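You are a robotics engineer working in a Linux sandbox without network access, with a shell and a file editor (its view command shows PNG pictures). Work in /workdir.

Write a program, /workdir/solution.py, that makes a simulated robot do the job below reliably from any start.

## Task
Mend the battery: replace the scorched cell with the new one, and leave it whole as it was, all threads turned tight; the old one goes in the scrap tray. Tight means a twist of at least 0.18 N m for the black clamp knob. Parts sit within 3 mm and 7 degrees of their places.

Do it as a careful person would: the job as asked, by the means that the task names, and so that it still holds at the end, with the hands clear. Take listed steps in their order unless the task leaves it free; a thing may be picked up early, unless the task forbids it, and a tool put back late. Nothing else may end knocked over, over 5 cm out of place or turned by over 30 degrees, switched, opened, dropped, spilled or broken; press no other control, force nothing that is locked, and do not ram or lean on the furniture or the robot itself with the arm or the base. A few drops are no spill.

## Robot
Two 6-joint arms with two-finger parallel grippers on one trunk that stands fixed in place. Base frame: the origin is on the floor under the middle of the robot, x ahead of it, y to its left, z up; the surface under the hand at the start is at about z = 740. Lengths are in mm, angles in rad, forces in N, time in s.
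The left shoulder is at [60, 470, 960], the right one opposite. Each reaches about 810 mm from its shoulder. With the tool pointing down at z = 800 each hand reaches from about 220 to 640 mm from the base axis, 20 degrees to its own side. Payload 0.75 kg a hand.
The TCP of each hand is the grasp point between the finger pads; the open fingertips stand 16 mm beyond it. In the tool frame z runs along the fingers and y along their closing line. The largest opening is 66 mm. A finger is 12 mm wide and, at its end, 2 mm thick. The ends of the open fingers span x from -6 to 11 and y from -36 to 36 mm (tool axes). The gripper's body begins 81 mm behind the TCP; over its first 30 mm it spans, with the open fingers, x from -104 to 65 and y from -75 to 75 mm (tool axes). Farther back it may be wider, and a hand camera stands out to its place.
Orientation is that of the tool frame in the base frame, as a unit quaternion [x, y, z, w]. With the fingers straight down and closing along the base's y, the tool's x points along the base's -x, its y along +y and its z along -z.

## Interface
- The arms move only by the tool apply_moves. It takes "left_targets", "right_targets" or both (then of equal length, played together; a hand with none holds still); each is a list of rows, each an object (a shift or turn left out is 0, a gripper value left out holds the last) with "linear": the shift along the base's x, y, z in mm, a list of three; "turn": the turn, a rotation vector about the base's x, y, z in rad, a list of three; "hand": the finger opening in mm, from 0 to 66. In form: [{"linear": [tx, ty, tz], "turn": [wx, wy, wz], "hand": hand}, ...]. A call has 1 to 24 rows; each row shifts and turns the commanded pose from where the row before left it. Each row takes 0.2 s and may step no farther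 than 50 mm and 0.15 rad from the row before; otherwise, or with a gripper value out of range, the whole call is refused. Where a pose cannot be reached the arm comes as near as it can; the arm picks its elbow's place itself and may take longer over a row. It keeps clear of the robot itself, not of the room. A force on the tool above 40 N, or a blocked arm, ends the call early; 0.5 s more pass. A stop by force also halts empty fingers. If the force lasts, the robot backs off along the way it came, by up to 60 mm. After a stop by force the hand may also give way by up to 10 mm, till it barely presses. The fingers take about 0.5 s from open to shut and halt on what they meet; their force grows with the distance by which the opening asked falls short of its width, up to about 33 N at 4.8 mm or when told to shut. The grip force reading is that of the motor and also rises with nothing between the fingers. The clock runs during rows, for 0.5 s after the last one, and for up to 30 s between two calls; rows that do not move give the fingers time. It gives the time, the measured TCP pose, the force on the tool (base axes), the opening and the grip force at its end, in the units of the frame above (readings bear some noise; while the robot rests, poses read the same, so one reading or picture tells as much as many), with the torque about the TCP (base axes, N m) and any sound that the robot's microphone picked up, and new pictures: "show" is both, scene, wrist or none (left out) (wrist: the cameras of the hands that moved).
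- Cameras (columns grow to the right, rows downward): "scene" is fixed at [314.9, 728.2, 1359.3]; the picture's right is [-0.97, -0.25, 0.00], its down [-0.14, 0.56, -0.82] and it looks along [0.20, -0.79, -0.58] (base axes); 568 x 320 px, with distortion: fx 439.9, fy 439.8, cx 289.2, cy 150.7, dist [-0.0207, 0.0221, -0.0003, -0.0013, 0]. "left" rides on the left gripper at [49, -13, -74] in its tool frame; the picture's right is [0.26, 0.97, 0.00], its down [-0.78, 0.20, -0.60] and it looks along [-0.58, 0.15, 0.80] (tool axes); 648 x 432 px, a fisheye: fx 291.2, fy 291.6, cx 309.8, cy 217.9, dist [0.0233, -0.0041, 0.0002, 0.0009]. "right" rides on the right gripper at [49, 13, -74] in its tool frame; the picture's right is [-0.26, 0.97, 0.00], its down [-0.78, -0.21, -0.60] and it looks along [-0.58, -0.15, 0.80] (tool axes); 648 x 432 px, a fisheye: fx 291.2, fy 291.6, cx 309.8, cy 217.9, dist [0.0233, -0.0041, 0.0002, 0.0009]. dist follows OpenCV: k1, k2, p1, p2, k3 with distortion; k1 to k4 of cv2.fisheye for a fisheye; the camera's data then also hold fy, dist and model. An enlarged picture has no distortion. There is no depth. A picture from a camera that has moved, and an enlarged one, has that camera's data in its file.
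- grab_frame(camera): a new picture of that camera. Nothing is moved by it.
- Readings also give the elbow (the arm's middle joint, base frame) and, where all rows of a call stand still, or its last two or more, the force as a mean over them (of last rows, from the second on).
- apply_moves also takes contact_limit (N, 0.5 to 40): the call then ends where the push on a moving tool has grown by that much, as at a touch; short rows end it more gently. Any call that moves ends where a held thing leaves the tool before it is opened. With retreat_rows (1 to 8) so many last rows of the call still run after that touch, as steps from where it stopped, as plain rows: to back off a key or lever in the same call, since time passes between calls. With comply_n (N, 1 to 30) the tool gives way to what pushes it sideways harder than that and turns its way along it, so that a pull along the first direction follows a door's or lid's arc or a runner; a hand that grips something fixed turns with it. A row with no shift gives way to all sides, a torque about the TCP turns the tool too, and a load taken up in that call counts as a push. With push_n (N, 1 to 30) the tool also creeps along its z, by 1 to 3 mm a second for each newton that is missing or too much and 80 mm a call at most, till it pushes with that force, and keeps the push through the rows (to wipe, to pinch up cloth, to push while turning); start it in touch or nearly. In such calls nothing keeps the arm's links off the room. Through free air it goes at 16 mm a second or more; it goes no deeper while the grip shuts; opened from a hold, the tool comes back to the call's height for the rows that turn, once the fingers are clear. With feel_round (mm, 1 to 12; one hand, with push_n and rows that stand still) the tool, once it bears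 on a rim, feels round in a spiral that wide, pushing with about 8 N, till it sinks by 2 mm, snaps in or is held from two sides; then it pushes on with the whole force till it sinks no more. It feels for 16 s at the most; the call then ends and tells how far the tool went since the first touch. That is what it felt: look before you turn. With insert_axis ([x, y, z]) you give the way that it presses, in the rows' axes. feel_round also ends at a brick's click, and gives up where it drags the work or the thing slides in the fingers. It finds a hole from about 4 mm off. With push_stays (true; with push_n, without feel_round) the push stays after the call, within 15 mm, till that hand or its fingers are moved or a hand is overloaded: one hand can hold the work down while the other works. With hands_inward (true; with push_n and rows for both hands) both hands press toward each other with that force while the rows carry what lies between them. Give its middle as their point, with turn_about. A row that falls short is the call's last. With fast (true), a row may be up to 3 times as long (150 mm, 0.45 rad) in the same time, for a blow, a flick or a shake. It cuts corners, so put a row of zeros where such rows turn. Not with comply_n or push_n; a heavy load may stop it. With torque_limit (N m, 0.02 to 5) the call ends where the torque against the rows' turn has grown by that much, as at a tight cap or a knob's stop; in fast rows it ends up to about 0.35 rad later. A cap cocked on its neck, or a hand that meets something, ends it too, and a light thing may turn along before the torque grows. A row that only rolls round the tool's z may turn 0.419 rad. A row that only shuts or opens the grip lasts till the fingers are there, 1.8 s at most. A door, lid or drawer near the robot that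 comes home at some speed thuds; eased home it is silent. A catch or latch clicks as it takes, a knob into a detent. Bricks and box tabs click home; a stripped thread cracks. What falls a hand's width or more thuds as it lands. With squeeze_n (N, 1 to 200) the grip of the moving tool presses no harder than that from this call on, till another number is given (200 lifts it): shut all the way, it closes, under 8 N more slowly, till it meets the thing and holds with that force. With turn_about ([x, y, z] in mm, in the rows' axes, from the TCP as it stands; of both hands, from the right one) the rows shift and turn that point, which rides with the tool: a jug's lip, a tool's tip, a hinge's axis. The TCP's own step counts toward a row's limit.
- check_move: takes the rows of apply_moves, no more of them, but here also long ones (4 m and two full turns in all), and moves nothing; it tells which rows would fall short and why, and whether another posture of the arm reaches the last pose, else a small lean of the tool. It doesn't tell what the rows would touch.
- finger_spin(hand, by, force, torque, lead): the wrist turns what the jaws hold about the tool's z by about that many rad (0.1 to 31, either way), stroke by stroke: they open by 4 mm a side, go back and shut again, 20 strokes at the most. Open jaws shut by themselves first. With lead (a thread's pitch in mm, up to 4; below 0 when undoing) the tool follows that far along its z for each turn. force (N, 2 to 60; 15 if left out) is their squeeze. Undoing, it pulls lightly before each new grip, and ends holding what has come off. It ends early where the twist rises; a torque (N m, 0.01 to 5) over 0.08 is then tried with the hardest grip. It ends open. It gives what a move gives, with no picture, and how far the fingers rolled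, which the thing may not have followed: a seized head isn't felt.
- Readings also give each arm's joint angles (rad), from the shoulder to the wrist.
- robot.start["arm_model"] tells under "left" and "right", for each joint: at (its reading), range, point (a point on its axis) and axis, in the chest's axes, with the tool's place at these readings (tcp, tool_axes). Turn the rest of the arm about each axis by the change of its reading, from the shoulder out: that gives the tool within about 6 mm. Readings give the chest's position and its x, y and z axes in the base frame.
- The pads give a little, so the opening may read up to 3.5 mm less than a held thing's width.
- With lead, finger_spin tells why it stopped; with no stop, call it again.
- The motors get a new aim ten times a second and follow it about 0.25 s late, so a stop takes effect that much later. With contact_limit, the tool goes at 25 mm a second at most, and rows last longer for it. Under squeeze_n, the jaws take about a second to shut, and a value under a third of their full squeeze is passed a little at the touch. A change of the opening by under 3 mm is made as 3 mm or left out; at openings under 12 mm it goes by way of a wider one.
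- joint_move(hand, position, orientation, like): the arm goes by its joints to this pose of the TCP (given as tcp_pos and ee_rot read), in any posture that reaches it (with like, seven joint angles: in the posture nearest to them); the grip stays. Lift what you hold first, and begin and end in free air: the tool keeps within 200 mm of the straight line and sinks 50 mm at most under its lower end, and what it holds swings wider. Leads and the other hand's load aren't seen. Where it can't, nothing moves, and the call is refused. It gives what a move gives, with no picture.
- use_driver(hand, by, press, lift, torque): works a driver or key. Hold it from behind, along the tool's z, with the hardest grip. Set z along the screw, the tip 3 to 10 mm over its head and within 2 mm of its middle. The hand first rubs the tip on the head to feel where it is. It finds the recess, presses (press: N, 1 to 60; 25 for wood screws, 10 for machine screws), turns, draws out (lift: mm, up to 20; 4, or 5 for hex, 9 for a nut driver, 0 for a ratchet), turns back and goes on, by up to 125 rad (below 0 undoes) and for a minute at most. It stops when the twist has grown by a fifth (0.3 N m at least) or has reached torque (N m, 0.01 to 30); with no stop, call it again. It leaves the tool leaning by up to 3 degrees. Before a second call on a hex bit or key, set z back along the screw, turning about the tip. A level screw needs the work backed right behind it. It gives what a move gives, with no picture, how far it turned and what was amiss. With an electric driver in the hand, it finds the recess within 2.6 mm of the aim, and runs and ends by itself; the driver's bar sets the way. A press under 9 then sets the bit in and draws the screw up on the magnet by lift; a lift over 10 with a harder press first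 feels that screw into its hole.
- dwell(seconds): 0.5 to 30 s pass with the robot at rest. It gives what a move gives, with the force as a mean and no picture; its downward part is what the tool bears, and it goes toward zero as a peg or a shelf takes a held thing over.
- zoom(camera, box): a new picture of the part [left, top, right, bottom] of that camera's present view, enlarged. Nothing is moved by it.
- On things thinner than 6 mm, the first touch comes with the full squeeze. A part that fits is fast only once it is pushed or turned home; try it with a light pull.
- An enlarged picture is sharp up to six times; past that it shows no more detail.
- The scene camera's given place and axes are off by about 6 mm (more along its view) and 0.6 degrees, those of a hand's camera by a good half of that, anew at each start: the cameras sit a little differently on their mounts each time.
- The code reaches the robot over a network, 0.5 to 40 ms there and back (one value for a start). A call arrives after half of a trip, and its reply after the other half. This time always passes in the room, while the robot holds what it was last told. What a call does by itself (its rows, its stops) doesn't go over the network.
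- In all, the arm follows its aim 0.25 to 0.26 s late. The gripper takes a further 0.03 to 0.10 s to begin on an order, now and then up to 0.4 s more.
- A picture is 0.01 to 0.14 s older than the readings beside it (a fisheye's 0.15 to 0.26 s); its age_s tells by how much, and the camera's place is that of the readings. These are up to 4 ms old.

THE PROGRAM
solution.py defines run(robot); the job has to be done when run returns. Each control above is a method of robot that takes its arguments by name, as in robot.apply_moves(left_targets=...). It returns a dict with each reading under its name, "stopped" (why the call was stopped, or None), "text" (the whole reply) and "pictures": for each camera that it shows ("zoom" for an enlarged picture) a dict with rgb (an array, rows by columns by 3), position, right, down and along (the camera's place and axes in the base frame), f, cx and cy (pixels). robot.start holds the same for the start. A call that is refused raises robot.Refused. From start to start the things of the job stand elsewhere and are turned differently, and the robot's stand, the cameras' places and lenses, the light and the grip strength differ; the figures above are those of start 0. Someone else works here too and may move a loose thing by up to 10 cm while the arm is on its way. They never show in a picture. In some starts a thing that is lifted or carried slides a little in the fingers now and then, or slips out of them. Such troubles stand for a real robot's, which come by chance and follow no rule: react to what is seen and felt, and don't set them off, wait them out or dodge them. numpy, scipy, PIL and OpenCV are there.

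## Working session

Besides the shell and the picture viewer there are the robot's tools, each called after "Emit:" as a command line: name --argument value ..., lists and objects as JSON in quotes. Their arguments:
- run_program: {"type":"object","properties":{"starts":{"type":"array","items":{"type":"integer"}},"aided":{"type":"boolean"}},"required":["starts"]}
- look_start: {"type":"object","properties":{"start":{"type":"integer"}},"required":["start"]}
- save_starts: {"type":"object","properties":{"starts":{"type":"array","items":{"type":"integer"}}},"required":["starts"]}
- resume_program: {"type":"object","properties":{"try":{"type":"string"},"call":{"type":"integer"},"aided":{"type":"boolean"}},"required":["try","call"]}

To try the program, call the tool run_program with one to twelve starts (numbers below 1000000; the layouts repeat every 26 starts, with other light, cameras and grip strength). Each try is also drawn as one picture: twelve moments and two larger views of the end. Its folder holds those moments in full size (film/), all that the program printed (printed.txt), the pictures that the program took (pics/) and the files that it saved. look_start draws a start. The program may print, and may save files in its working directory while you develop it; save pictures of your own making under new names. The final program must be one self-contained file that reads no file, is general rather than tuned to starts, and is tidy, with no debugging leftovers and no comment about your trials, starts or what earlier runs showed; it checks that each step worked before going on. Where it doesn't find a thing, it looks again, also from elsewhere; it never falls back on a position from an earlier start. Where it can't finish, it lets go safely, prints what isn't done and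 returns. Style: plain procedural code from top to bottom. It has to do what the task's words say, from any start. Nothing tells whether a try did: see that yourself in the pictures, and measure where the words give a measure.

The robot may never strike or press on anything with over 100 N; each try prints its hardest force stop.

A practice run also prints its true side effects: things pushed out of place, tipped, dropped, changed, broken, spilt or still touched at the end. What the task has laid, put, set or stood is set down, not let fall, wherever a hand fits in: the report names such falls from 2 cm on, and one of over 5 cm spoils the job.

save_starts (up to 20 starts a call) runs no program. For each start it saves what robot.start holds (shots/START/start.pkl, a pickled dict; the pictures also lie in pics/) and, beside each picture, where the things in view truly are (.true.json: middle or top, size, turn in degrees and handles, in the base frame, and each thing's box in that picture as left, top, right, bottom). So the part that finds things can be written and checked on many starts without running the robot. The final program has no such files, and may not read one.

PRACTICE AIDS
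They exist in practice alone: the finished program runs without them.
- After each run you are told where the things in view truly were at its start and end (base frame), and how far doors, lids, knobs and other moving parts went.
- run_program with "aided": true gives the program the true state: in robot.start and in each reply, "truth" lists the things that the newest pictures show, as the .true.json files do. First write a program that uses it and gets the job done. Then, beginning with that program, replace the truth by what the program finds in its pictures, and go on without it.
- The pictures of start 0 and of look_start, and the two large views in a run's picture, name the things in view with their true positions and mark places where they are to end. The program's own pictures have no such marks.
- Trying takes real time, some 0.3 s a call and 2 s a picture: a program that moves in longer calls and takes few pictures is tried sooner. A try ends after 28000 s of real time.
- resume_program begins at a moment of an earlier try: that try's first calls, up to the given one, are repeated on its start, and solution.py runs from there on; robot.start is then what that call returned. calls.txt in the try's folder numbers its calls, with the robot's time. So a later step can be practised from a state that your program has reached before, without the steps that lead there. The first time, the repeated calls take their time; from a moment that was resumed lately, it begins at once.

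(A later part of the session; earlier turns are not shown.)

```bash
cd /workdir && ls -la . dev runs | head -100 && cat dev/p0_head.py dev/p1_geom.py dev/p2_fit.py
```

```text
.:
total 80
drwxr-xr-x  7 agent agent  4096 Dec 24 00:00 .
drwxr-xr-x 22 root  root   4096 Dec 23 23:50 ..
drwxr-xr-x  2 agent agent  4096 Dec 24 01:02 dev
drwxr-xr-x  2 agent agent  4096 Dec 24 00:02 pics
drwxr-xr-x 21 agent agent  4096 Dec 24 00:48 runs
drwxr-xr-x 30 agent agent  4096 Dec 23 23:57 shots
-rw-r--r--  1 agent agent 47262 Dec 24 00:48 solution.py
drwxr-xr-x  3 agent agent  4096 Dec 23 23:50 start0
-rw-r--r--  1 agent agent   697 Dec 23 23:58 tr.py

dev:
total 160
drwxr-xr-x 2 agent agent 4096 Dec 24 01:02 .
drwxr-xr-x 7 agent agent 4096 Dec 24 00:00 ..
-rw-r--r-- 1 agent agent  969 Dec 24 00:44 an12.py
-rw-r--r-- 1 agent agent  783 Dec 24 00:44 an12b.py
-rw-r--r-- 1 agent agent 1130 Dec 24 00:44 an12c.py
-rw-r--r-- 1 agent agent  651 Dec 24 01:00 an12d.py
-rw-r--r-- 1 agent agent 1201 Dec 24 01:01 an12e.py
-rw-r--r-- 1 agent agent 1324 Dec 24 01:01 an12f.py
-rw-r--r-- 1 agent agent 1891 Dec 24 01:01 an12g.py
-rw-r--r-- 1 agent agent 2033 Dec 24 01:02 an12h.py
-rw-r--r-- 1 agent agent 1536 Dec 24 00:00 base.py
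-rw-r--r-- 1 agent agent 4095 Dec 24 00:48 dbg.py
-rw-r--r-- 1 agent agent  928 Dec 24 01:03 dims.py
-rw-r--r-- 1 agent agent 2869 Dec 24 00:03 head.py
-rw-r--r-- 1 agent agent  149 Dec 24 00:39 keys.py
-rw-r--r-- 1 agent agent  705 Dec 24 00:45 lay.py
-rw-r--r-- 1 agent agent  679 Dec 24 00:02 mont.py
-rw-r--r-- 1 agent agent 2059 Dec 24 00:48 p0_head.py
-rw-r--r-- 1 agent agent 1421 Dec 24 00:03 p1_geom.py
-rw-r--r-- 1 agent agent 9420 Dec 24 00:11 p2_fit.py
-rw-r--r-- 1 agent agent 9882 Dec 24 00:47 p3_arm.py
-rw-r--r-- 1 agent agent 4944 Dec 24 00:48 p4_look.py
-rw-r--r-- 1 agent agent 5191 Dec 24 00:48 p5_plan.py
-rw-r--r-- 1 agent agent 8641 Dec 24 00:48 p7_job.py
-rw-r--r-- 1 agent agent  976 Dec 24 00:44 plot.py
-rw-r--r-- 1 agent agent  145 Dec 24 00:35 sc.py
-rw-r--r-- 1 agent agent 1639 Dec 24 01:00 show.py
-rw-r--r-- 1 agent agent  701 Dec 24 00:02 vis0.py
-rw-r--r-- 1 agent agent 1903 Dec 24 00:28 x1.py
-rw-r--r-- 1 agent agent 1253 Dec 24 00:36 x2.py
-rw-r--r-- 1 agent agent 1638 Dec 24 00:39 x3.py
-rw-r--r-- 1 agent agent 1609 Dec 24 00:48 x4.py

runs:
total 84
drwxr-xr-x 21 agent agent 4096 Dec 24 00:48 .
drwxr-xr-x  7 agent agent 4096 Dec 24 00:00 ..
drwxr-xr-x  4 agent agent 4096 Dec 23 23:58 003_start2
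drwxr-xr-x  4 agent agent 4096 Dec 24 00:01 004_start2
drwxr-xr-x  4 agent agent 4096 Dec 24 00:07 005_start2
drwxr-xr-x  4 agent agent 4096 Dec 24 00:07 005_start9
drwxr-xr-x  4 agent agent 4096 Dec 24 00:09 006_start2
drwxr-xr-x  4 agent agent 4096 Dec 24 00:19 007_start2
drwxr-xr-x  4 agent agent 4096 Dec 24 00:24 008_start2
drwxr-xr-x  4 agent agent 4096 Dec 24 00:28 009_start2
drwxr-xr-x  4 agent agent 4096 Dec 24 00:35 010_start2
drwxr-xr-x  4 agent agent 4096 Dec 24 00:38 011_start2
drwxr-xr-x  4 agent agent 4096 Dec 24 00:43 012_start1
drwxr-xr-x  4 agent agent 4096 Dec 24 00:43 012_start2
drwxr-xr-x  4 agent agent 4096 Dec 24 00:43 012_start3
drwxr-xr-x  4 agent agent 4096 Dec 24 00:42 012_start4
drwxr-xr-x  4 agent agent 4096 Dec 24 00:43 012_start6
drwxr-xr-x  4 agent agent 4096 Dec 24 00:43 012_start7
drwxr-xr-x  4 agent agent 4096 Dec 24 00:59 013_start17
drwxr-xr-x  4 agent agent 4096 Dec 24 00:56 013_start2
drwxr-xr-x  4 agent agent 4096 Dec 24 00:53 013_start4
"""Mends the battery: knob off, lid off, scorched cell to the scrap tray, new cell in, lid on, knob tight.

Lengths are in mm. Poses are 4 x 4 matrices in a frame that is level with the table and pinned to the battery.
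The arms' readings are corrected by fitting the parts' shapes to the pictures of the hand cameras.
"""
import time
from itertools import product

import cv2
import numpy as np
from numpy.linalg import inv, norm
from scipy.spatial.transform import Rotation as Rot

HANDS = ("left", "right")
TABLE = 740.0
UP = np.array([0, 0, 1.0])

# A shape is a list of (kind, x, y, half sizes or radius, foot, top). Rings and lines are edges without a body.
CASE_TOP, CELL_SEAT, LID_SEAT, KNOB_SEAT, ROD_TOP = 29.5, 10.0, 70.0, 84.0, 95.0
SOCKETS = [(-14, -14), (-14, 14), (14, -14), (14, 14)]
CASE = [("box", 0, 0, (38.1, 58.1), 0.3, 5.6), ("box", 0, 0, (35, 35), 5.6, 18), ("box", 0, 0, (28, 28), 18, CASE_TOP),
        ("rod", 0, 0, 3, CASE_TOP, ROD_TOP)]
CELL = [("rod", 0, 0, 9.15, 0, 64.5)]
LID = [("box", 0, 0, (28, 28), 0, 14)]
KNOB = [("rod", 0, 0, 14, 5.4, 14.8)]
TRAY = [("box", 0, 0, (60, 45), 0, 28)]
# The things to handle: shape, height of the TCP over the foot when gripped, width, and opening to come with.
PARTS = {"knob": (KNOB, 20, 28, 42), "lid": (LID, 19, 56, 66), "old cell": (CELL, 54, 18, 30),
         "new cell": (CELL, 54, 18, 30), "tray": (TRAY, None, None, None)}
# The length of the knob's thread, and the wrist's turn in one stroke (rad).
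THREAD, STROKE = 6.0, 4.5

# The middles of the squares of the table's map.
SQUARE = 5
MAP = np.stack(np.meshgrid(np.arange(120, 900, SQUARE), np.arange(-600, 700, SQUARE), [TABLE], indexing="ij"), -1)[:, :, 0]

# How far a joint's command leads it when it creeps down or up (rad), and how stiff it is (N mm a rad).
BAND = np.array([[-5, -35, -17, -3, -2, -6], [5, -9, -1, 3, 2, 6]]) / 1000
STIFFNESS = np.array([43, 190, 170, 78, 37, 10]) * 1000
# Parts of a hand camera's picture to enlarge.
CLOSE, WIDE = [165, 20, 455, 310], [95, 0, 525, 400]

STATE, ARMS, THINGS = {}, {}, {}


# ---------------------------------------------------------------- frames

def frame(R=np.eye(3), p=(0, 0, 0)):
    T = np.eye(4)
    T[:3, :3], T[:3, 3] = R, p
    return T


def shift(x, y, z):
    return frame(p=(x, y, z))


def turn(axis, degrees):
    return frame(Rot.from_euler(axis, degrees, degrees=True).as_matrix())


def carry(T, points):
    return np.asarray(points, float) @ T[:3, :3].T + T[:3, 3]


def rotvec(T):
    return Rot.from_matrix(T[:3, :3]).as_rotvec()


def nudged(T, move, spin=(0, 0, 0)):
    """T shifted, and turned about its own origin, both in the outer frame's axes."""
    return frame(Rot.from_rotvec(spin).as_matrix() @ T[:3, :3], T[:3, 3] + move)


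def between(A, B):
    """The shift and the turn that take pose A to pose B."""
    return B[:3, 3] - A[:3, 3], rotvec(B[:3, :3] @ A[:3, :3].T)


def unit(v):
    return v / np.maximum(norm(v, axis=-1, keepdims=True), 1e-9)


def wrap(degrees, period=360):
    return (degrees + period / 2) % period - period / 2


def heading(v):
    return np.degrees(np.arctan2(v[1], v[0]))


def ahead(degrees):
    return np.array([np.cos(np.radians(degrees)), np.sin(np.radians(degrees)), 0])


def swing(a, b):
    """The shortest turn that takes direction a to direction b."""
    cross = np.cross(a, b)
    return unit(cross) * np.arctan2(norm(cross), np.dot(a, b))


def lean(T):
    return np.degrees(np.arccos(np.clip(T[2, 2], -1, 1)))


# ---------------------------------------------------------------- fitting shapes to the edges in a picture

def project(pic, points):
    """Pixels of points given in the camera's frame."""
    return points[..., :2] / np.maximum(points[..., 2:], 1.0) * pic["f"] + [pic["cx"], pic["cy"]]


def rays(pic, pixels):
    flat = (np.asarray(pixels, float) - [pic["cx"], pic["cy"]]) / pic["f"]
    return np.concatenate([flat, np.ones_like(flat[..., :1])], -1)


def hidden(shape, points, eye):
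    """Which points lie behind or inside the shape's solids, seen from the eye."""
    ray = eye - points
    ray[np.abs(ray) < 1e-6] = 1e-6
    out = np.zeros(len(points), bool)
    for kind, x, y, size, z0, z1 in shape:
        if kind in ("ring", "line"):
            continue
        half = np.broadcast_to(size, 2) - 0.15
        a = (np.r_[[x, y] - half, z0 + 0.15] - points) / ray
        b = (np.r_[[x, y] + half, z1 - 0.15] - points) / ray
        enter, leave = np.minimum(a, b).max(1), np.maximum(a, b).min(1)
        if kind == "rod":
            off, flat = points[:, :2] - [x, y], ray[:, :2]
            square = (flat ** 2).sum(1)
            middle = -(off * flat).sum(1) / square
            chord = np.sqrt(np.maximum(middle ** 2 - ((off ** 2).sum(1) - half[0] ** 2) / square, 0))
            enter, leave = np.maximum(enter, middle - chord), np.minimum(leave, middle + chord)
        out |= leave > np.maximum(enter, 0)
    return out


def outline(shape, eye, step):
    """Points and tangents along those edges of a shape that show from the eye."""
    points, tangents = [], []
    for kind, x, y, size, z0, z1 in shape:
        if kind == "line":
            lines = [((x[0], y[0], z0), (x[1], y[1], z1))]
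        elif kind == "box":
            corners = [(x + i * size[0], y + j * size[1]) for i, j in ((-1, -1), (1, -1), (1, 1), (-1, 1))]
            lines = [((*corners[k - 1], z), (*corners[k], z)) for k in range(4) for z in (z0, z1)]
            lines += [((*c, z0), (*c, z1)) for c in corners]
        else:
            a = np.linspace(0, 2 * np.pi, max(12, int(2 * np.pi * size / step)), endpoint=False)
            for z in {z0, z1}:
                points.append(np.c_[x + size * np.cos(a), y + size * np.sin(a), z + 0 * a])
                tangents.append(np.c_[-np.sin(a), np.cos(a), 0 * a])
            to_eye = eye[:2] - [x, y]
            lines = []
            if kind == "rod" and norm(to_eye) > 1.05 * size:
                for side in (-1, 1):
                    c = [x, y] + size * ahead(heading(to_eye) + side * np.degrees(np.arccos(size / norm(to_eye))))[:2]
                    lines.append(((*c, z0), (*c, z1)))
        for a, b in np.array(lines, float).reshape(-1, 2, 3):
            n = int(norm(b - a) / step)
            points.append(a + (b - a) * np.linspace(0, 1, n + 2)[1:-1, None])
            tangents.append(np.tile(unit(b - a), (n, 1)))
    points, tangents = np.concatenate(points), np.concatenate(tangents)
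    seen = ~hidden(shape, points, eye) & (norm(np.cross(tangents, unit(eye - points)), axis=1) > 0.2)
    return points[seen], tangents[seen]


def edge_points(pic, shape, T, step):
    """The outline's points that the picture shows, with their pixels and the normals there."""
    points, tangents = outline(shape, inv(T)[:3, 3], step)
    pixels = project(pic, carry(T, points))
    along = unit(project(pic, carry(T, points + 0.1 * tangents)) - pixels)
    rows, cols = pic["blind"].shape
    seen = (pixels > 4).all(1) & (pixels < [cols - 5, rows - 5]).all(1)
    seen[seen] = ~pic["blind"][pixels[seen, 1].astype(int), pixels[seen, 0].astype(int)]
    return points[seen], pixels[seen], np.c_[-along[seen, 1], along[seen, 0]]


def edge_hits(pic, pixels, normals, reach):
    """Offsets along each normal of the four sharpest edges within reach, and their weights."""
    s = np.arange(-reach - 5, reach + 6.0)
    profile = 0
    for aside in (-2, -1, 0, 1, 2):
        grid = pixels[:, None] + s[None, :, None] * normals[:, None] + aside * (normals[:, ::-1] * [1, -1])[:, None]
        profile = profile + cv2.remap(pic["tone"], grid.astype(np.float32), None, cv2.INTER_LINEAR,
                                      borderMode=cv2.BORDER_REPLICATE) / 5
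    slope = norm(profile[:, 2:] - profile[:, :-2], axis=2) / 2
    here, before, after = slope[:, 4:-4], slope[:, 3:-5], slope[:, 5:-3]
    sharp = here - np.minimum(slope[:, :-8], slope[:, 8:])
    sharp = np.where((here >= before) & (here > after), sharp, 0)
    exact = s[5:-5] + 0.5 * (before - after) / np.minimum(before - 2 * here + after, -1e-6)
    best = np.argsort(-sharp, axis=1)[:, :4]
    weight = np.clip((np.take_along_axis(sharp, best, 1) - 0.7) / 2.5, 0, 1)
    return np.where(weight > 0, np.take_along_axis(exact, best, 1), 0), weight


def likely_shifts(pic, pixels, normals, reach):
    """The picture shifts, up to reach, under which an outline lies best on edges that run its way."""
    if "ridges" not in pic:
        small = cv2.resize(pic["tone"], None, fx=0.5, fy=0.5, interpolation=cv2.INTER_AREA)
        small = small - cv2.GaussianBlur(small, (0, 0), 2.5)
        gx, gy = cv2.Sobel(small, -1, 1, 0) / 8, cv2.Sobel(small, -1, 0, 1) / 8
        pic["ridges"] = []
        for a in np.arange(8) * np.pi / 8:
            across = norm(gx * np.cos(a) + gy * np.sin(a), axis=2) - 1.5 * norm(gy * np.cos(a) - gx * np.sin(a), axis=2)
            ridge = cv2.dilate(np.clip(across / 3, 0, 1).astype(np.float32), np.ones((3, 3)))
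            ridge[pic["blind"][::2, ::2]] = 0.2
            pic["ridges"].append(cv2.GaussianBlur(ridge, (0, 0), 1.2))
    r = int(reach / 2) + 1
    ridges = [np.pad(ridge, r, constant_values=0.2) for ridge in pic["ridges"]]
    ways = np.round(np.arctan2(normals[:, 1], normals[:, 0]) * 8 / np.pi).astype(int) % 8
    total = sum(ridges[k][y:y + 2 * r + 1, x:x + 2 * r + 1] for k, (x, y) in zip(ways, (pixels / 2).astype(int)))
    ys, xs = np.nonzero((total == cv2.dilate(total, np.ones((5, 5)))) & (total > 0.8 * total.max()))
    order = np.argsort(-total[ys, xs])[:3]
    return 2.0 * (np.c_[xs, ys][order] - r)


def pose_step(pic, T, points, normals, miss, weights, guess, doubt):
    """One least-squares step that moves the points' pixels by miss along the normals, held back by the guess."""
    stiff = 1 / np.r_[[doubt[0]] * 3, np.radians([doubt[1], doubt[1], doubt[2]])] ** 2
    seen = carry(T, points)
    grad = np.c_[normals, -(normals * seen[:, :2]).sum(1) / seen[:, 2]] * pic["f"] / seen[:, 2:] @ T[:3, :3]
    J = np.c_[grad, np.cross(points, grad)]
    back = inv(T) @ guess
    change = np.linalg.solve(J.T * weights @ J + np.diag(stiff),
                             J.T * weights @ miss + stiff * np.r_[back[:3, 3], rotvec(back)])
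    return T @ frame(Rot.from_rotvec(change[3:]).as_matrix(), change[:3])


def settle(pic, shape, T, guess, doubt, step):
    """Pulls a pose onto the nearest edges. Gives the pose and the share of the outline that lies on edges."""
    share = 0.0
    for reach, widths in ((12, (6, 5, 4)), (8, (3.5, 3, 2.5, 2)), (5, (1.6, 1.3, 1, 0.8))):
        points, pixels, normals = edge_points(pic, shape, T, step)
        if len(points) < 20:
            return T, 0.0
        offsets, weights = edge_hits(pic, pixels, normals, reach)
        every = np.arange(len(points))
        for width in widths:
            miss = offsets - ((project(pic, carry(T, points)) - pixels) * normals).sum(1)[:, None]
            pull = weights / (1 + (miss / width) ** 2) ** 2
            pick = pull.argmax(1)
            miss = miss[every, pick]
            T = pose_step(pic, T, points, normals, miss, pull[every, pick] / (1.5 + width / 2) ** 2, guess, doubt)
        share = np.mean(np.minimum(2 * weights[every, pick], 1) / (1 + (miss / 1.5) ** 4))
    return T, share


def fit(pic, shape, guess, reach, doubt):
    """A shape's pose in the camera's frame, and how well it fits.

    reach is how far to search (mm); doubt is that of the guess: place (mm), lean and turn (degrees).
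    The upper and the lower half of the outline are also sought apart, which finds a lean.
    """
    scale = pic["f"] / max(guess[2, 3], 50)
    step = max(4 / scale, 0.8)
    points, pixels, normals = edge_points(pic, shape, guess, step)
    if len(points) < 20:
        return guess, 0.0
    moves = [(m, m) for m in [np.zeros(2), *likely_shifts(pic, pixels, normals, reach * scale)]]
    upper = points[:, 2] > (points[:, 2].min() + points[:, 2].max()) / 2
    if np.ptp(points[:, 2]) > 35 and min(upper.sum(), (~upper).sum()) > 15:
        moves += product(*[likely_shifts(pic, pixels[half], normals[half], reach * scale) for half in (upper, ~upper)])
    best, best_merit = (guess, 0.0), -1.0
    twice, axes = np.repeat(points, 2, 0), np.tile(np.eye(2), (len(points), 1))
    for high, low in moves:
        T, aim = guess, pixels + np.where(upper[:, None], high, low)
        for _ in range(2):
            miss = (aim - project(pic, carry(T, points))).ravel()
            T = pose_step(pic, T, twice, axes, miss, np.full(len(miss), 1 / len(points)), guess, doubt)
        T, share = settle(pic, shape, T, guess, doubt, step)
        off = inv(guess) @ T
        surprise = np.r_[off[:3, 3] / doubt[0], np.degrees(rotvec(off)) / [doubt[1], doubt[1], doubt[2]]]
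        merit = share - 0.003 * (surprise ** 2).sum()
        if merit > best_merit:
            best, best_merit = (T, share), merit
    return best
```

```bash
cd /workdir && cat dev/p3_arm.py
```

```text
# ---------------------------------------------------------------- moving the arms

def act(control, **arguments):
    reply = getattr(STATE["robot"], control)(**arguments)
    if "left_tcp_pos" in reply:
        STATE["now"] = reply
    return reply


def opening(hand):
    return STATE["now"][hand + "_width"]


def joints(hand):
    return np.array(STATE["now"][hand + "_joint angles"])


def read_pose(hand):
    now = STATE["now"]
    return frame(Rot.from_quat(now[hand + "_ee_rot"]).as_matrix(), now[hand + "_tcp_pos"])


def outward(hand, T):
    return heading(T[:3, 3] - ARMS[hand]["shoulder"])


def corrected(hand, T, sign=1):
    """The true pose for a reading, or with sign -1 the reverse. The error turns with the arm about its base."""
    move, spin = sign * carry(turn("z", outward(hand, T)), ARMS[hand]["error"])
    return nudged(T, move, spin)


def correct(hand, true):
    T = read_pose(hand)
    ARMS[hand]["error"] = carry(turn("z", -outward(hand, T)), between(T, true))


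def tool(hand):
    return corrected(hand, read_pose(hand))


def tip(hand):
    """The pose of what the hand holds, or of the empty tool. Goals are given for this pose."""
    return tool(hand) @ ARMS[hand]["grip"]


def pointing(yaw, tilt=0):
    """The tool pointing down and, by tilt, toward yaw; its fingers close level."""
    return turn("z", yaw) @ turn("y", 180 - tilt)


def camera_pose(pic):
    return frame(Rot.from_matrix(np.c_[pic["right"], pic["down"], pic["along"]]).as_matrix(), pic["position"])


def set_up_arm(hand):
    start = STATE["robot"].start
    model = start["arm_model"][hand]
    points = np.array(model["point"]) + start["chest position"]
    links = np.diff([points[1], points[3], points[5], np.add(model["tcp"], start["chest position"])], axis=0)
    ARMS[hand] = {"model": model, "points": points, "shoulder": points[1], "links": norm(links, axis=1),
                  "mount": inv(read_pose(hand)) @ camera_pose(start["pictures"][hand]), "error": np.zeros((2, 3)),
                  "command": read_pose(hand), "sure": False, "band": BAND.copy(), "holds": None, "grip": np.eye(4)}


def jacobian(hand, point=None):
    model, point = ARMS[hand]["model"], read_pose(hand)[:3, 3] if point is None else point
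    T, columns = np.eye(4), []
    for axis, pivot, angle in zip(np.array(model["axis"]), ARMS[hand]["points"], joints(hand) - model["at"]):
        if axis.any():
            way = T[:3, :3] @ axis
            columns.append(np.r_[np.cross(way, point - carry(T, pivot)), way])
            R = Rot.from_rotvec(axis * angle).as_matrix()
            T = T @ frame(R, pivot - R @ pivot)
    return np.array(columns).T


def lead(hand):
    """How far each joint's command is ahead of the joint."""
    return np.linalg.solve(jacobian(hand), np.concatenate(between(read_pose(hand), ARMS[hand]["command"])))


def play_rows(hand, steps, width=None, **options):
    """Runs rows of shift and turn and keeps track of the commanded pose. A stop that wasn't asked for is an error."""
    arm = ARMS[hand]
    for first in range(0, len(steps), 24):
        part = np.array(steps[first:first + 24], float)
        rows = [{"linear": step[:3].tolist(), "turn": step[3:].tolist()} for step in part]
        if width is not None:
            rows[0]["hand"] = float(width)
        stopped = act("apply_moves", **{hand + "_targets": rows}, **options)["stopped"]
        if stopped:
            arm["command"], arm["sure"] = read_pose(hand), False
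            if "torque_limit" in options:
                return stopped
            raise RuntimeError(f"the {hand} arm was stopped: {stopped}")
        for step in part:
            arm["command"] = nudged(arm["command"], step[:3], step[3:])
    return None


def command_anew(hand):
    """After a stop, sets the commanded pose outright, so that it is known exactly again."""
    T = ARMS[hand]["command"]
    if not ARMS[hand]["sure"]:
        act("joint_move", hand=hand, position=T[:3, 3].tolist(), like=joints(hand).tolist(),
            orientation=Rot.from_matrix(T[:3, :3]).as_quat().tolist())
        ARMS[hand]["sure"] = True


def split(step, pace):
    """A shift and turn cut into rows no longer than pace."""
    count = int(np.ceil(max(norm(step[:3]) / pace, norm(step[3:]) / min(pace / 200, 0.14), 1e-6)))
    return [step / count] * count


def best_shift(hand, move, loose):
    """The commanded shift that moves the tip as asked, through the joints' dead bands. Height counts less."""
    J, to_joints = jacobian(hand, tip(hand)[:3, 3])[:3], inv(jacobian(hand))[:, :3]
    low, high = ARMS[hand]["band"]
    before, best = np.clip(lead(hand), low, high), move
    grid = carry(turn("z", outward(hand, tip(hand))), list(product(range(-6, 7), range(-6, 7), range(-12, 13, 2))))
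    for spacing in (1.2, 0.4, 0.13, 0.04):
        shifts = best + spacing * grid
        ahead_by = before + shifts @ to_joints.T
        miss = (ahead_by - np.clip(ahead_by, low, high)) @ J.T - move
        best = shifts[np.argmin(((miss / [0.15, 0.15, loose]) ** 2).sum(1) + 0.05 * norm(shifts - move, axis=1))]
    return best


def steer(hand, goal, turning=False, loose=0.7, pace=3, free=True):
    """One short, straight move. Rows that turn make the wrist tremble, so fine moves only shift."""
    arm, J, before = ARMS[hand], jacobian(hand), lead(hand)
    if turning:
        want = np.concatenate(between(tool(hand), goal @ inv(arm["grip"])))
        change = np.linalg.solve(J, want)
        take_up = (np.where(change > 0, *arm["band"][::-1]) - before) * np.clip(np.abs(change) / 0.004, 0, 1)
        rows = split(J @ take_up, 8) + split(want, pace)
    else:
        rows = split(np.r_[best_shift(hand, between(tip(hand), goal)[0], loose), 0, 0, 0], pace)
    play_rows(hand, rows + [np.zeros(6)])
    after = lead(hand)
    moved = before + np.linalg.solve(J, np.sum(rows, 0)) - after
    if free:
        for edge, sign in ((0, -1), (1, 1)):
            off = after - arm["band"][edge]
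            off = np.where((sign * moved > 0.002) | (sign * off > 0), off, 0) * (0.3 if turning else 0.7)
            arm["band"] += np.outer(np.where(np.arange(2) == edge, 1, 0.6), off)
        arm["band"] = np.clip(np.sort(arm["band"], 0), BAND - 0.015, BAND + 0.015)


def is_at(hand, goal, within, loose, degrees):
    move, spin = between(tip(hand), goal)
    return norm(move[:2]) < within and abs(move[2]) < loose and np.degrees(norm(spin)) < degrees


def go_exactly(hand, goal, within=0.5, loose=1.5, degrees=1.0):
    """Steers until the tip rests at a nearby pose: within so many mm sideways, loose mm in height, and degrees."""
    goal = within_reach(hand, goal)
    for count in range(16):
        ease = 1 + max(count - 5, 0) / 8
        if is_at(hand, goal, within * ease, loose * ease, degrees * ease * (1.3 if count else 1)):
            return
        move, spin = between(tip(hand), goal)
        far = norm(move[:2]) > 6 or move[2] > 6
        steer(hand, goal, far or np.degrees(norm(spin)) > degrees * ease * (1.3 if count else 0.8), loose / 2,
              np.clip(norm(move) / 4, 3, 10))
    raise RuntimeError(f"the {hand} hand doesn't come to rest where it should")


def press(hand, newtons):
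    """Commands the tip so much farther down that it bears on what it touches with that much more force."""
    give = jacobian(hand, tip(hand)[:3, 3])[2] * -newtons / STIFFNESS
    play_rows(hand, split(np.r_[(jacobian(hand) @ give)[:3], 0, 0, 0], 2))


def stretch(hand, T):
    """By how many mm a tool pose is beyond the arm's reach."""
    arm, T = ARMS[hand], corrected(hand, T, -1)
    return norm(T[:3, 3] - arm["links"][2] * T[:3, 2] + 10 * UP - arm["shoulder"]) - arm["links"][:2].sum() + 7


def within_reach(hand, goal):
    """A goal for the tip, leaned about the tip as far as the arm needs to reach it."""
    axis = ahead(outward(hand, goal) - 90)
    for _ in range(12):
        goal = nudged(goal, 0, axis * np.clip(stretch(hand, goal @ inv(ARMS[hand]["grip"])), 0, 30) / 250)
    return goal


def blend(hand, A, B, share):
    """A tool pose between two others, turning the way round that the wrist allows."""
    yaws = [outward(hand, T) + wrap(heading(T[:3, 1]) - 90 - outward(hand, T)) for T in (A, B)]
    first, last = [turn("z", -yaw) @ frame(T[:3, :3]) for yaw, T in zip(yaws, (A, B))]
    T = turn("z", yaws[0] + share * (yaws[1] - yaws[0])) @ nudged(first, 0, share * between(first, last)[1])
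    return frame(T[:3, :3], A[:3, 3] + share * (B[:3, 3] - A[:3, 3]))


def path_through(hand, poses, pace):
    path = [poses[0]]
    for A, B in zip(poses, poses[1:]):
        count = len(split(2.1 * np.concatenate(between(A, blend(hand, A, B, 0.5))), pace))
        path += [blend(hand, A, B, (k + 1) / count) for k in range(count)]
    return path


def sweep(hand, goals, pace=25, width=None):
    """A plain move through free air, good to a centimetre. The arm's sag is allowed for."""
    arm = ARMS[hand]
    path = path_through(hand, [tool(hand)] + [within_reach(hand, T) @ inv(arm["grip"]) for T in goals], pace)
    commands = [arm["command"]]
    for T in path[1:]:
        T = corrected(hand, T, -1)
        out, radius = outward(hand, T), norm((T[:3, 3] - arm["shoulder"])[:2])
        commands.append(nudged(T, 0.022 * radius * UP + 3 * ahead(out), 0.026 * ahead(out - 90)))
    steps = [row for A, B in zip(commands, commands[1:]) for row in split(np.concatenate(between(A, B)), 45)]
    play_rows(hand, steps[:-1] + [steps[-1] * share for share in (0.6, 0.3, 0.1)], width)


def roll(hand, angle, pace=0.41, **options):
    """Turns the last joint alone; above 0 is anticlockwise from above."""
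    count = int(np.ceil(abs(angle) / pace))
    return play_rows(hand, [np.r_[0, 0, 0, -ARMS[hand]["command"][:3, 2] * angle / count]] * count, **options)


def set_fingers(hand, width, **options):
    play_rows(hand, [np.zeros(6)], width, **options)
```

```bash
cd /workdir && cat dev/p4_look.py dev/p5_plan.py
```

```text
# ---------------------------------------------------------------- looking

def finger_section(width, side, z):
    """The corners of a finger's cross-section at z in the tool's frame: near inner, far inner, near outer, far outer."""
    back = 16 - z
    return [(x, side * (width / 2 + y), z) for y in (0.105 * back, 1.37 + 0.467 * back)
            for x in (8.32 + 0.185 * back, -1.52 - 0.361 * back)]


def finger_edges(width):
    edges = []
    for side in (-1, 1):
        tip, root = finger_section(width, side, 16), finger_section(width, side, -6)
        for a, b in ((tip[0], tip[1]), (tip[0], tip[1]), (tip[1], root[1]), (tip[2], root[2])):
            edges.append(("line", (a[0], b[0]), (a[1], b[1]), 0, a[2], b[2]))
    return edges


def corners(shape):
    """Points whose hull is the shape's."""
    points = []
    for kind, x, y, size, z0, z1 in shape:
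        if kind == "box":
            points += product((x - size[0], x + size[0]), (y - size[1], y + size[1]), (z0, z1))
        elif kind == "rod":
            points += [ahead(a) * size + (x, y, z) for a in range(0, 360, 24) for z in (z0, z1)]
    return np.array(points, float)


def shade(pic, points, grow=0):
    """The pixels that the hull of these points covers."""
    mask = np.zeros(pic["rgb"].shape[:2], np.uint8)
    seen = carry(inv(pic["pose"]), points)
    if seen[:, 2].max() > 5:
        hull = cv2.convexHull(np.clip(project(pic, seen), -20000, 20000).round().astype(np.int32))
        cv2.fillConvexPoly(mask, hull, 1)
        if grow:
            cv2.polylines(mask, [hull], True, 1, 2 * int(grow))
    return mask > 0


def snap(hand, box=CLOSE):
    """An enlarged picture of a hand's camera, with the camera's true pose and the part that the gripper hides."""
    time.sleep(0.35)
    pic = dict(act("zoom", camera=hand, box=box)["pictures"]["zoom"])
    pic["rgb"] = np.asarray(pic["rgb"])
    pic["tone"] = cv2.GaussianBlur((255 * ((pic["rgb"] + 8.0) / 263) ** 0.6).astype(np.float32), (0, 0), 0.8)
    pic["hand"], pic["pose"] = hand, tool(hand) @ ARMS[hand]["mount"]
    width = opening(hand)
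    pic["fingers"] = shade(pic, carry(tool(hand), list(product((-120, 0), (-90, 90), (-75, -66)))))
    for side in (-1, 1):
        finger = finger_section(width, side, 16) + finger_section(width, side, -70)
        knuckle = list(product((0, 27), (side * (width / 2 + 6), side * 110), (-38, -66)))
        pic["fingers"] |= shade(pic, carry(tool(hand), finger), 6) | shade(pic, carry(tool(hand), knuckle), 6)
    pic["blind"] = pic["fingers"]
    return pic


def calibrate(hand):
    """Finds where the camera sits on the gripper from how it sees the open fingers. Gives how well they fitted."""
    pic = snap(hand)
    pic["blind"] = np.zeros_like(pic["blind"])
    T, share = fit(pic, finger_edges(opening(hand)), inv(ARMS[hand]["mount"]), 10, (5, 0.15, 0.15))
    if share > 0.7:
        ARMS[hand]["mount"] = inv(T)
    return share


def moved(shape, x, y, z):
    return [(kind, a + x, b + y, size, z0 + z, z1 + z) for kind, a, b, size, z0, z1 in shape]


def at(x, y, z, yaw=0):
    """A pose on the battery."""
    return STATE["battery"] @ shift(x, y, z) @ turn("z", yaw)


def seat(name, x, y, z):
    THINGS[name].update(seat=(x, y, z), pose=at(x, y, z))


def battery_shape():
    shape = CASE + [("ring", x, y, 9.5, CASE_TOP, CASE_TOP) for x, y in SOCKETS]
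    for thing in THINGS.values():
        if thing["seat"]:
            shape += moved(thing["shape"], *thing["seat"])
    return shape


def look(hand):
    """A close picture. What the hand holds is measured in it, and then masked."""
    arm, pic = ARMS[hand], snap(hand)
    if arm["holds"]:
        shape = THINGS[arm["holds"]]["shape"]
        T, share = fit(pic, shape, inv(arm["mount"]) @ arm["grip"], 6, (2, 1.5, 1.5 if shape is LID else 0.01))
        if share > 0.5:
            arm["grip"] = arm["mount"] @ T
        pic["blind"] = pic["blind"] | shade(pic, carry(tip(hand), corners(shape)), 6)
    return pic


def sight_battery(hand, reach=8, doubt=(3, 0.7, 0.7)):
    """Corrects the arm's readings by a picture of the battery, and gives that picture."""
    pic = look(hand)
    for wider in (1, 3):
        T, share = fit(pic, battery_shape(), inv(pic["pose"]) @ STATE["battery"], reach * wider, np.multiply(doubt, wider))
        if share > 0.5:
            pic["pose"] = STATE["battery"] @ inv(T)
            correct(hand, pic["pose"] @ inv(ARMS[hand]["mount"]))
            return pic
    raise RuntimeError("the battery doesn't look as it should")


def sight(pic, name, reach, doubt):
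    """Measures an upright thing near where it is thought to be. Tells whether it is there."""
    thing = THINGS[name]
    T, share = fit(pic, thing["shape"], inv(pic["pose"]) @ thing["pose"], reach,
                   (doubt, 0.7, 5 if thing["shape"][0][0] == "box" else 0.01))
    if share > 0.55:
        thing["pose"] = pic["pose"] @ T
    return share > 0.55


# ---------------------------------------------------------------- choosing postures and paths

def squares(points):
    """The rows and columns of the table's map under these points."""
    index = np.round((np.asarray(points)[..., :2] - MAP[0, 0, :2]) / SQUARE).astype(int)
    index = np.clip(index, 0, np.array(MAP.shape[:2]) - 1)
    return index[..., 0], index[..., 1]


def footprint(pose, shape, margin):
    mask = np.zeros(MAP.shape[:2], np.uint8)
    rows, cols = squares(carry(pose, corners(shape)))
    cv2.fillConvexPoly(mask, cv2.convexHull(np.c_[cols, rows].astype(np.int32)), 1)
    return cv2.distanceTransform(1 - mask, cv2.DIST_L2, 5) * SQUARE <= margin


def skyline(margin, without=()):
    """The height of what stands on each square of the table, or within margin of it."""
    size = 2 * int(margin / SQUARE) + 1
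    heights = TABLE + cv2.dilate(STATE["clutter"], cv2.getStructuringElement(cv2.MORPH_ELLIPSE, (size, size)))
    solids = [(STATE["battery"], [part]) for part in CASE]
    solids += [(thing["pose"], thing["shape"]) for name, thing in THINGS.items()
               if name not in without and thing["pose"] is not None]
    for pose, shape in solids:
        heights = np.maximum(heights, footprint(pose, shape, margin) * carry(pose, corners(shape))[:, 2].max())
    return heights


def hand_points(width):
    """Points on the underside of the gripper, in the tool's frame."""
    points = [p for side in (-1, 1) for z in range(16, -75, -10) for p in finger_section(width, side, z)]
    return np.array(points + list(product(range(-125, 75, 15), range(-75, 76, 15), [-72])))


def headroom(heights, points):
    return (points[:, 2] - heights[squares(points)]).min()


def awkward(hand, T):
    """How badly a tool pose suits the arm's joints. Under 1 it can be used."""
    arm, (upper, fore, last) = ARMS[hand], ARMS[hand]["links"]
    wrist = T[:3, 3] - last * T[:3, 2] - arm["shoulder"]
    far = norm(wrist)
    slope = np.arcsin(wrist[2] / far) - np.arccos(min((fore ** 2 + far ** 2 - upper ** 2) / (2 * fore * far), 1))
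    bend = swing(ahead(heading(wrist)) * np.cos(slope) + UP * np.sin(slope), T[:3, 2])
    rolls = [norm(swing(unit(bend), way)) for way in (ahead(heading(wrist) + 90), T[:3, 1])]
    over = np.array([stretch(hand, T) / 12, (260 - far) / 30, (0.5 - norm(bend)) / 0.15, (norm(bend) - 1.9) / 0.15,
                     (rolls[0] - 1.0) / 0.4, (rolls[1] - 2.0) / 0.5])
    return (np.maximum(over + 0.5, 0) ** 2).sum() / 2.25 + 0.03 * (rolls[0] + rolls[1])


def crowded(T, heights, width):
    """How near the gripper comes to the things around, the table apart. Under 1 it is clear."""
    points = carry(T, hand_points(width))
    return max(25 - headroom(np.where(heights > TABLE + 1, heights, 0), points), 0) / 20


def grasp(name, tilt):
    """The tool's pose on a thing, in the thing's frame."""
    return shift(0, 0, THINGS[name]["grasp"]) @ pointing(0, tilt)


def standing(position, yaw):
    return frame(p=position) @ turn("z", yaw)


def best_yaw(hand, name, position, tilt, heights):
    """The way to face a thing that stands at a position, and how bad that still is."""
    options = []
    for off in range(-120, 121, 15):
        yaw = outward(hand, frame(p=position)) + off
        T = standing(position, yaw) @ grasp(name, tilt)
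        options.append((awkward(hand, nudged(T, 30 * UP)) + crowded(T, heights, THINGS[name]["open"]), yaw))
    return min(options)


def free_spot(hand, name):
    """An open place on the table near the battery to put a thing down."""
    heights = skyline(8, [name])
    room = cv2.distanceTransform(((skyline(0, [name]) <= TABLE + 1) & STATE["bare"]).astype(np.uint8), cv2.DIST_L2, 5) * SQUARE
    reach = norm((MAP - ARMS[hand]["shoulder"])[..., :2], axis=2)
    cost = np.maximum(85 - room, 0) / 30 + np.maximum(np.abs(reach - 470) - 70, 0) / 30
    cost += np.abs(norm(MAP - at(0, 0, 0)[:3, 3], axis=2) - 150) / 300 + 100 * (room < 45)
    options = []
    for _ in range(6):
        square = np.unravel_index(cost.argmin(), cost.shape)
        badness, yaw = best_yaw(hand, name, MAP[square], 0, heights)
        options.append((cost[square] + badness, yaw, square))
        cost[norm(MAP - MAP[square], axis=2) < 40] = 1000
    badness, yaw, square = min(options)
    if badness > 50:
        raise RuntimeError(f"no free place for the {name}")
    return standing(MAP[square], yaw)


def travel(hand, goal, width=None):
    """Takes the tip to a pose in free air: up as far as needed to clear all things, across, and down."""
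    arm, heights = ARMS[hand], skyline(22)
    points = hand_points(max(opening(hand), width or 0))
    if arm["holds"]:
        points = np.r_[points, carry(arm["grip"], corners(THINGS[arm["holds"]]["shape"])), [arm["grip"][:3, 3]]]
    ends = [tip(hand), goal]
    for level in TABLE + np.arange(30, 200, 10):
        high = [nudged(T, max(level - T[2, 3], 0) * UP) for T in ends]
        path = path_through(hand, [T @ inv(arm["grip"]) for T in high], 15)
        if min(headroom(heights, carry(T, points)) for T in path) > 20:
            break
    sweep(hand, high + [goal], 20 if arm["holds"] else 28, width)
    command_anew(hand)
```

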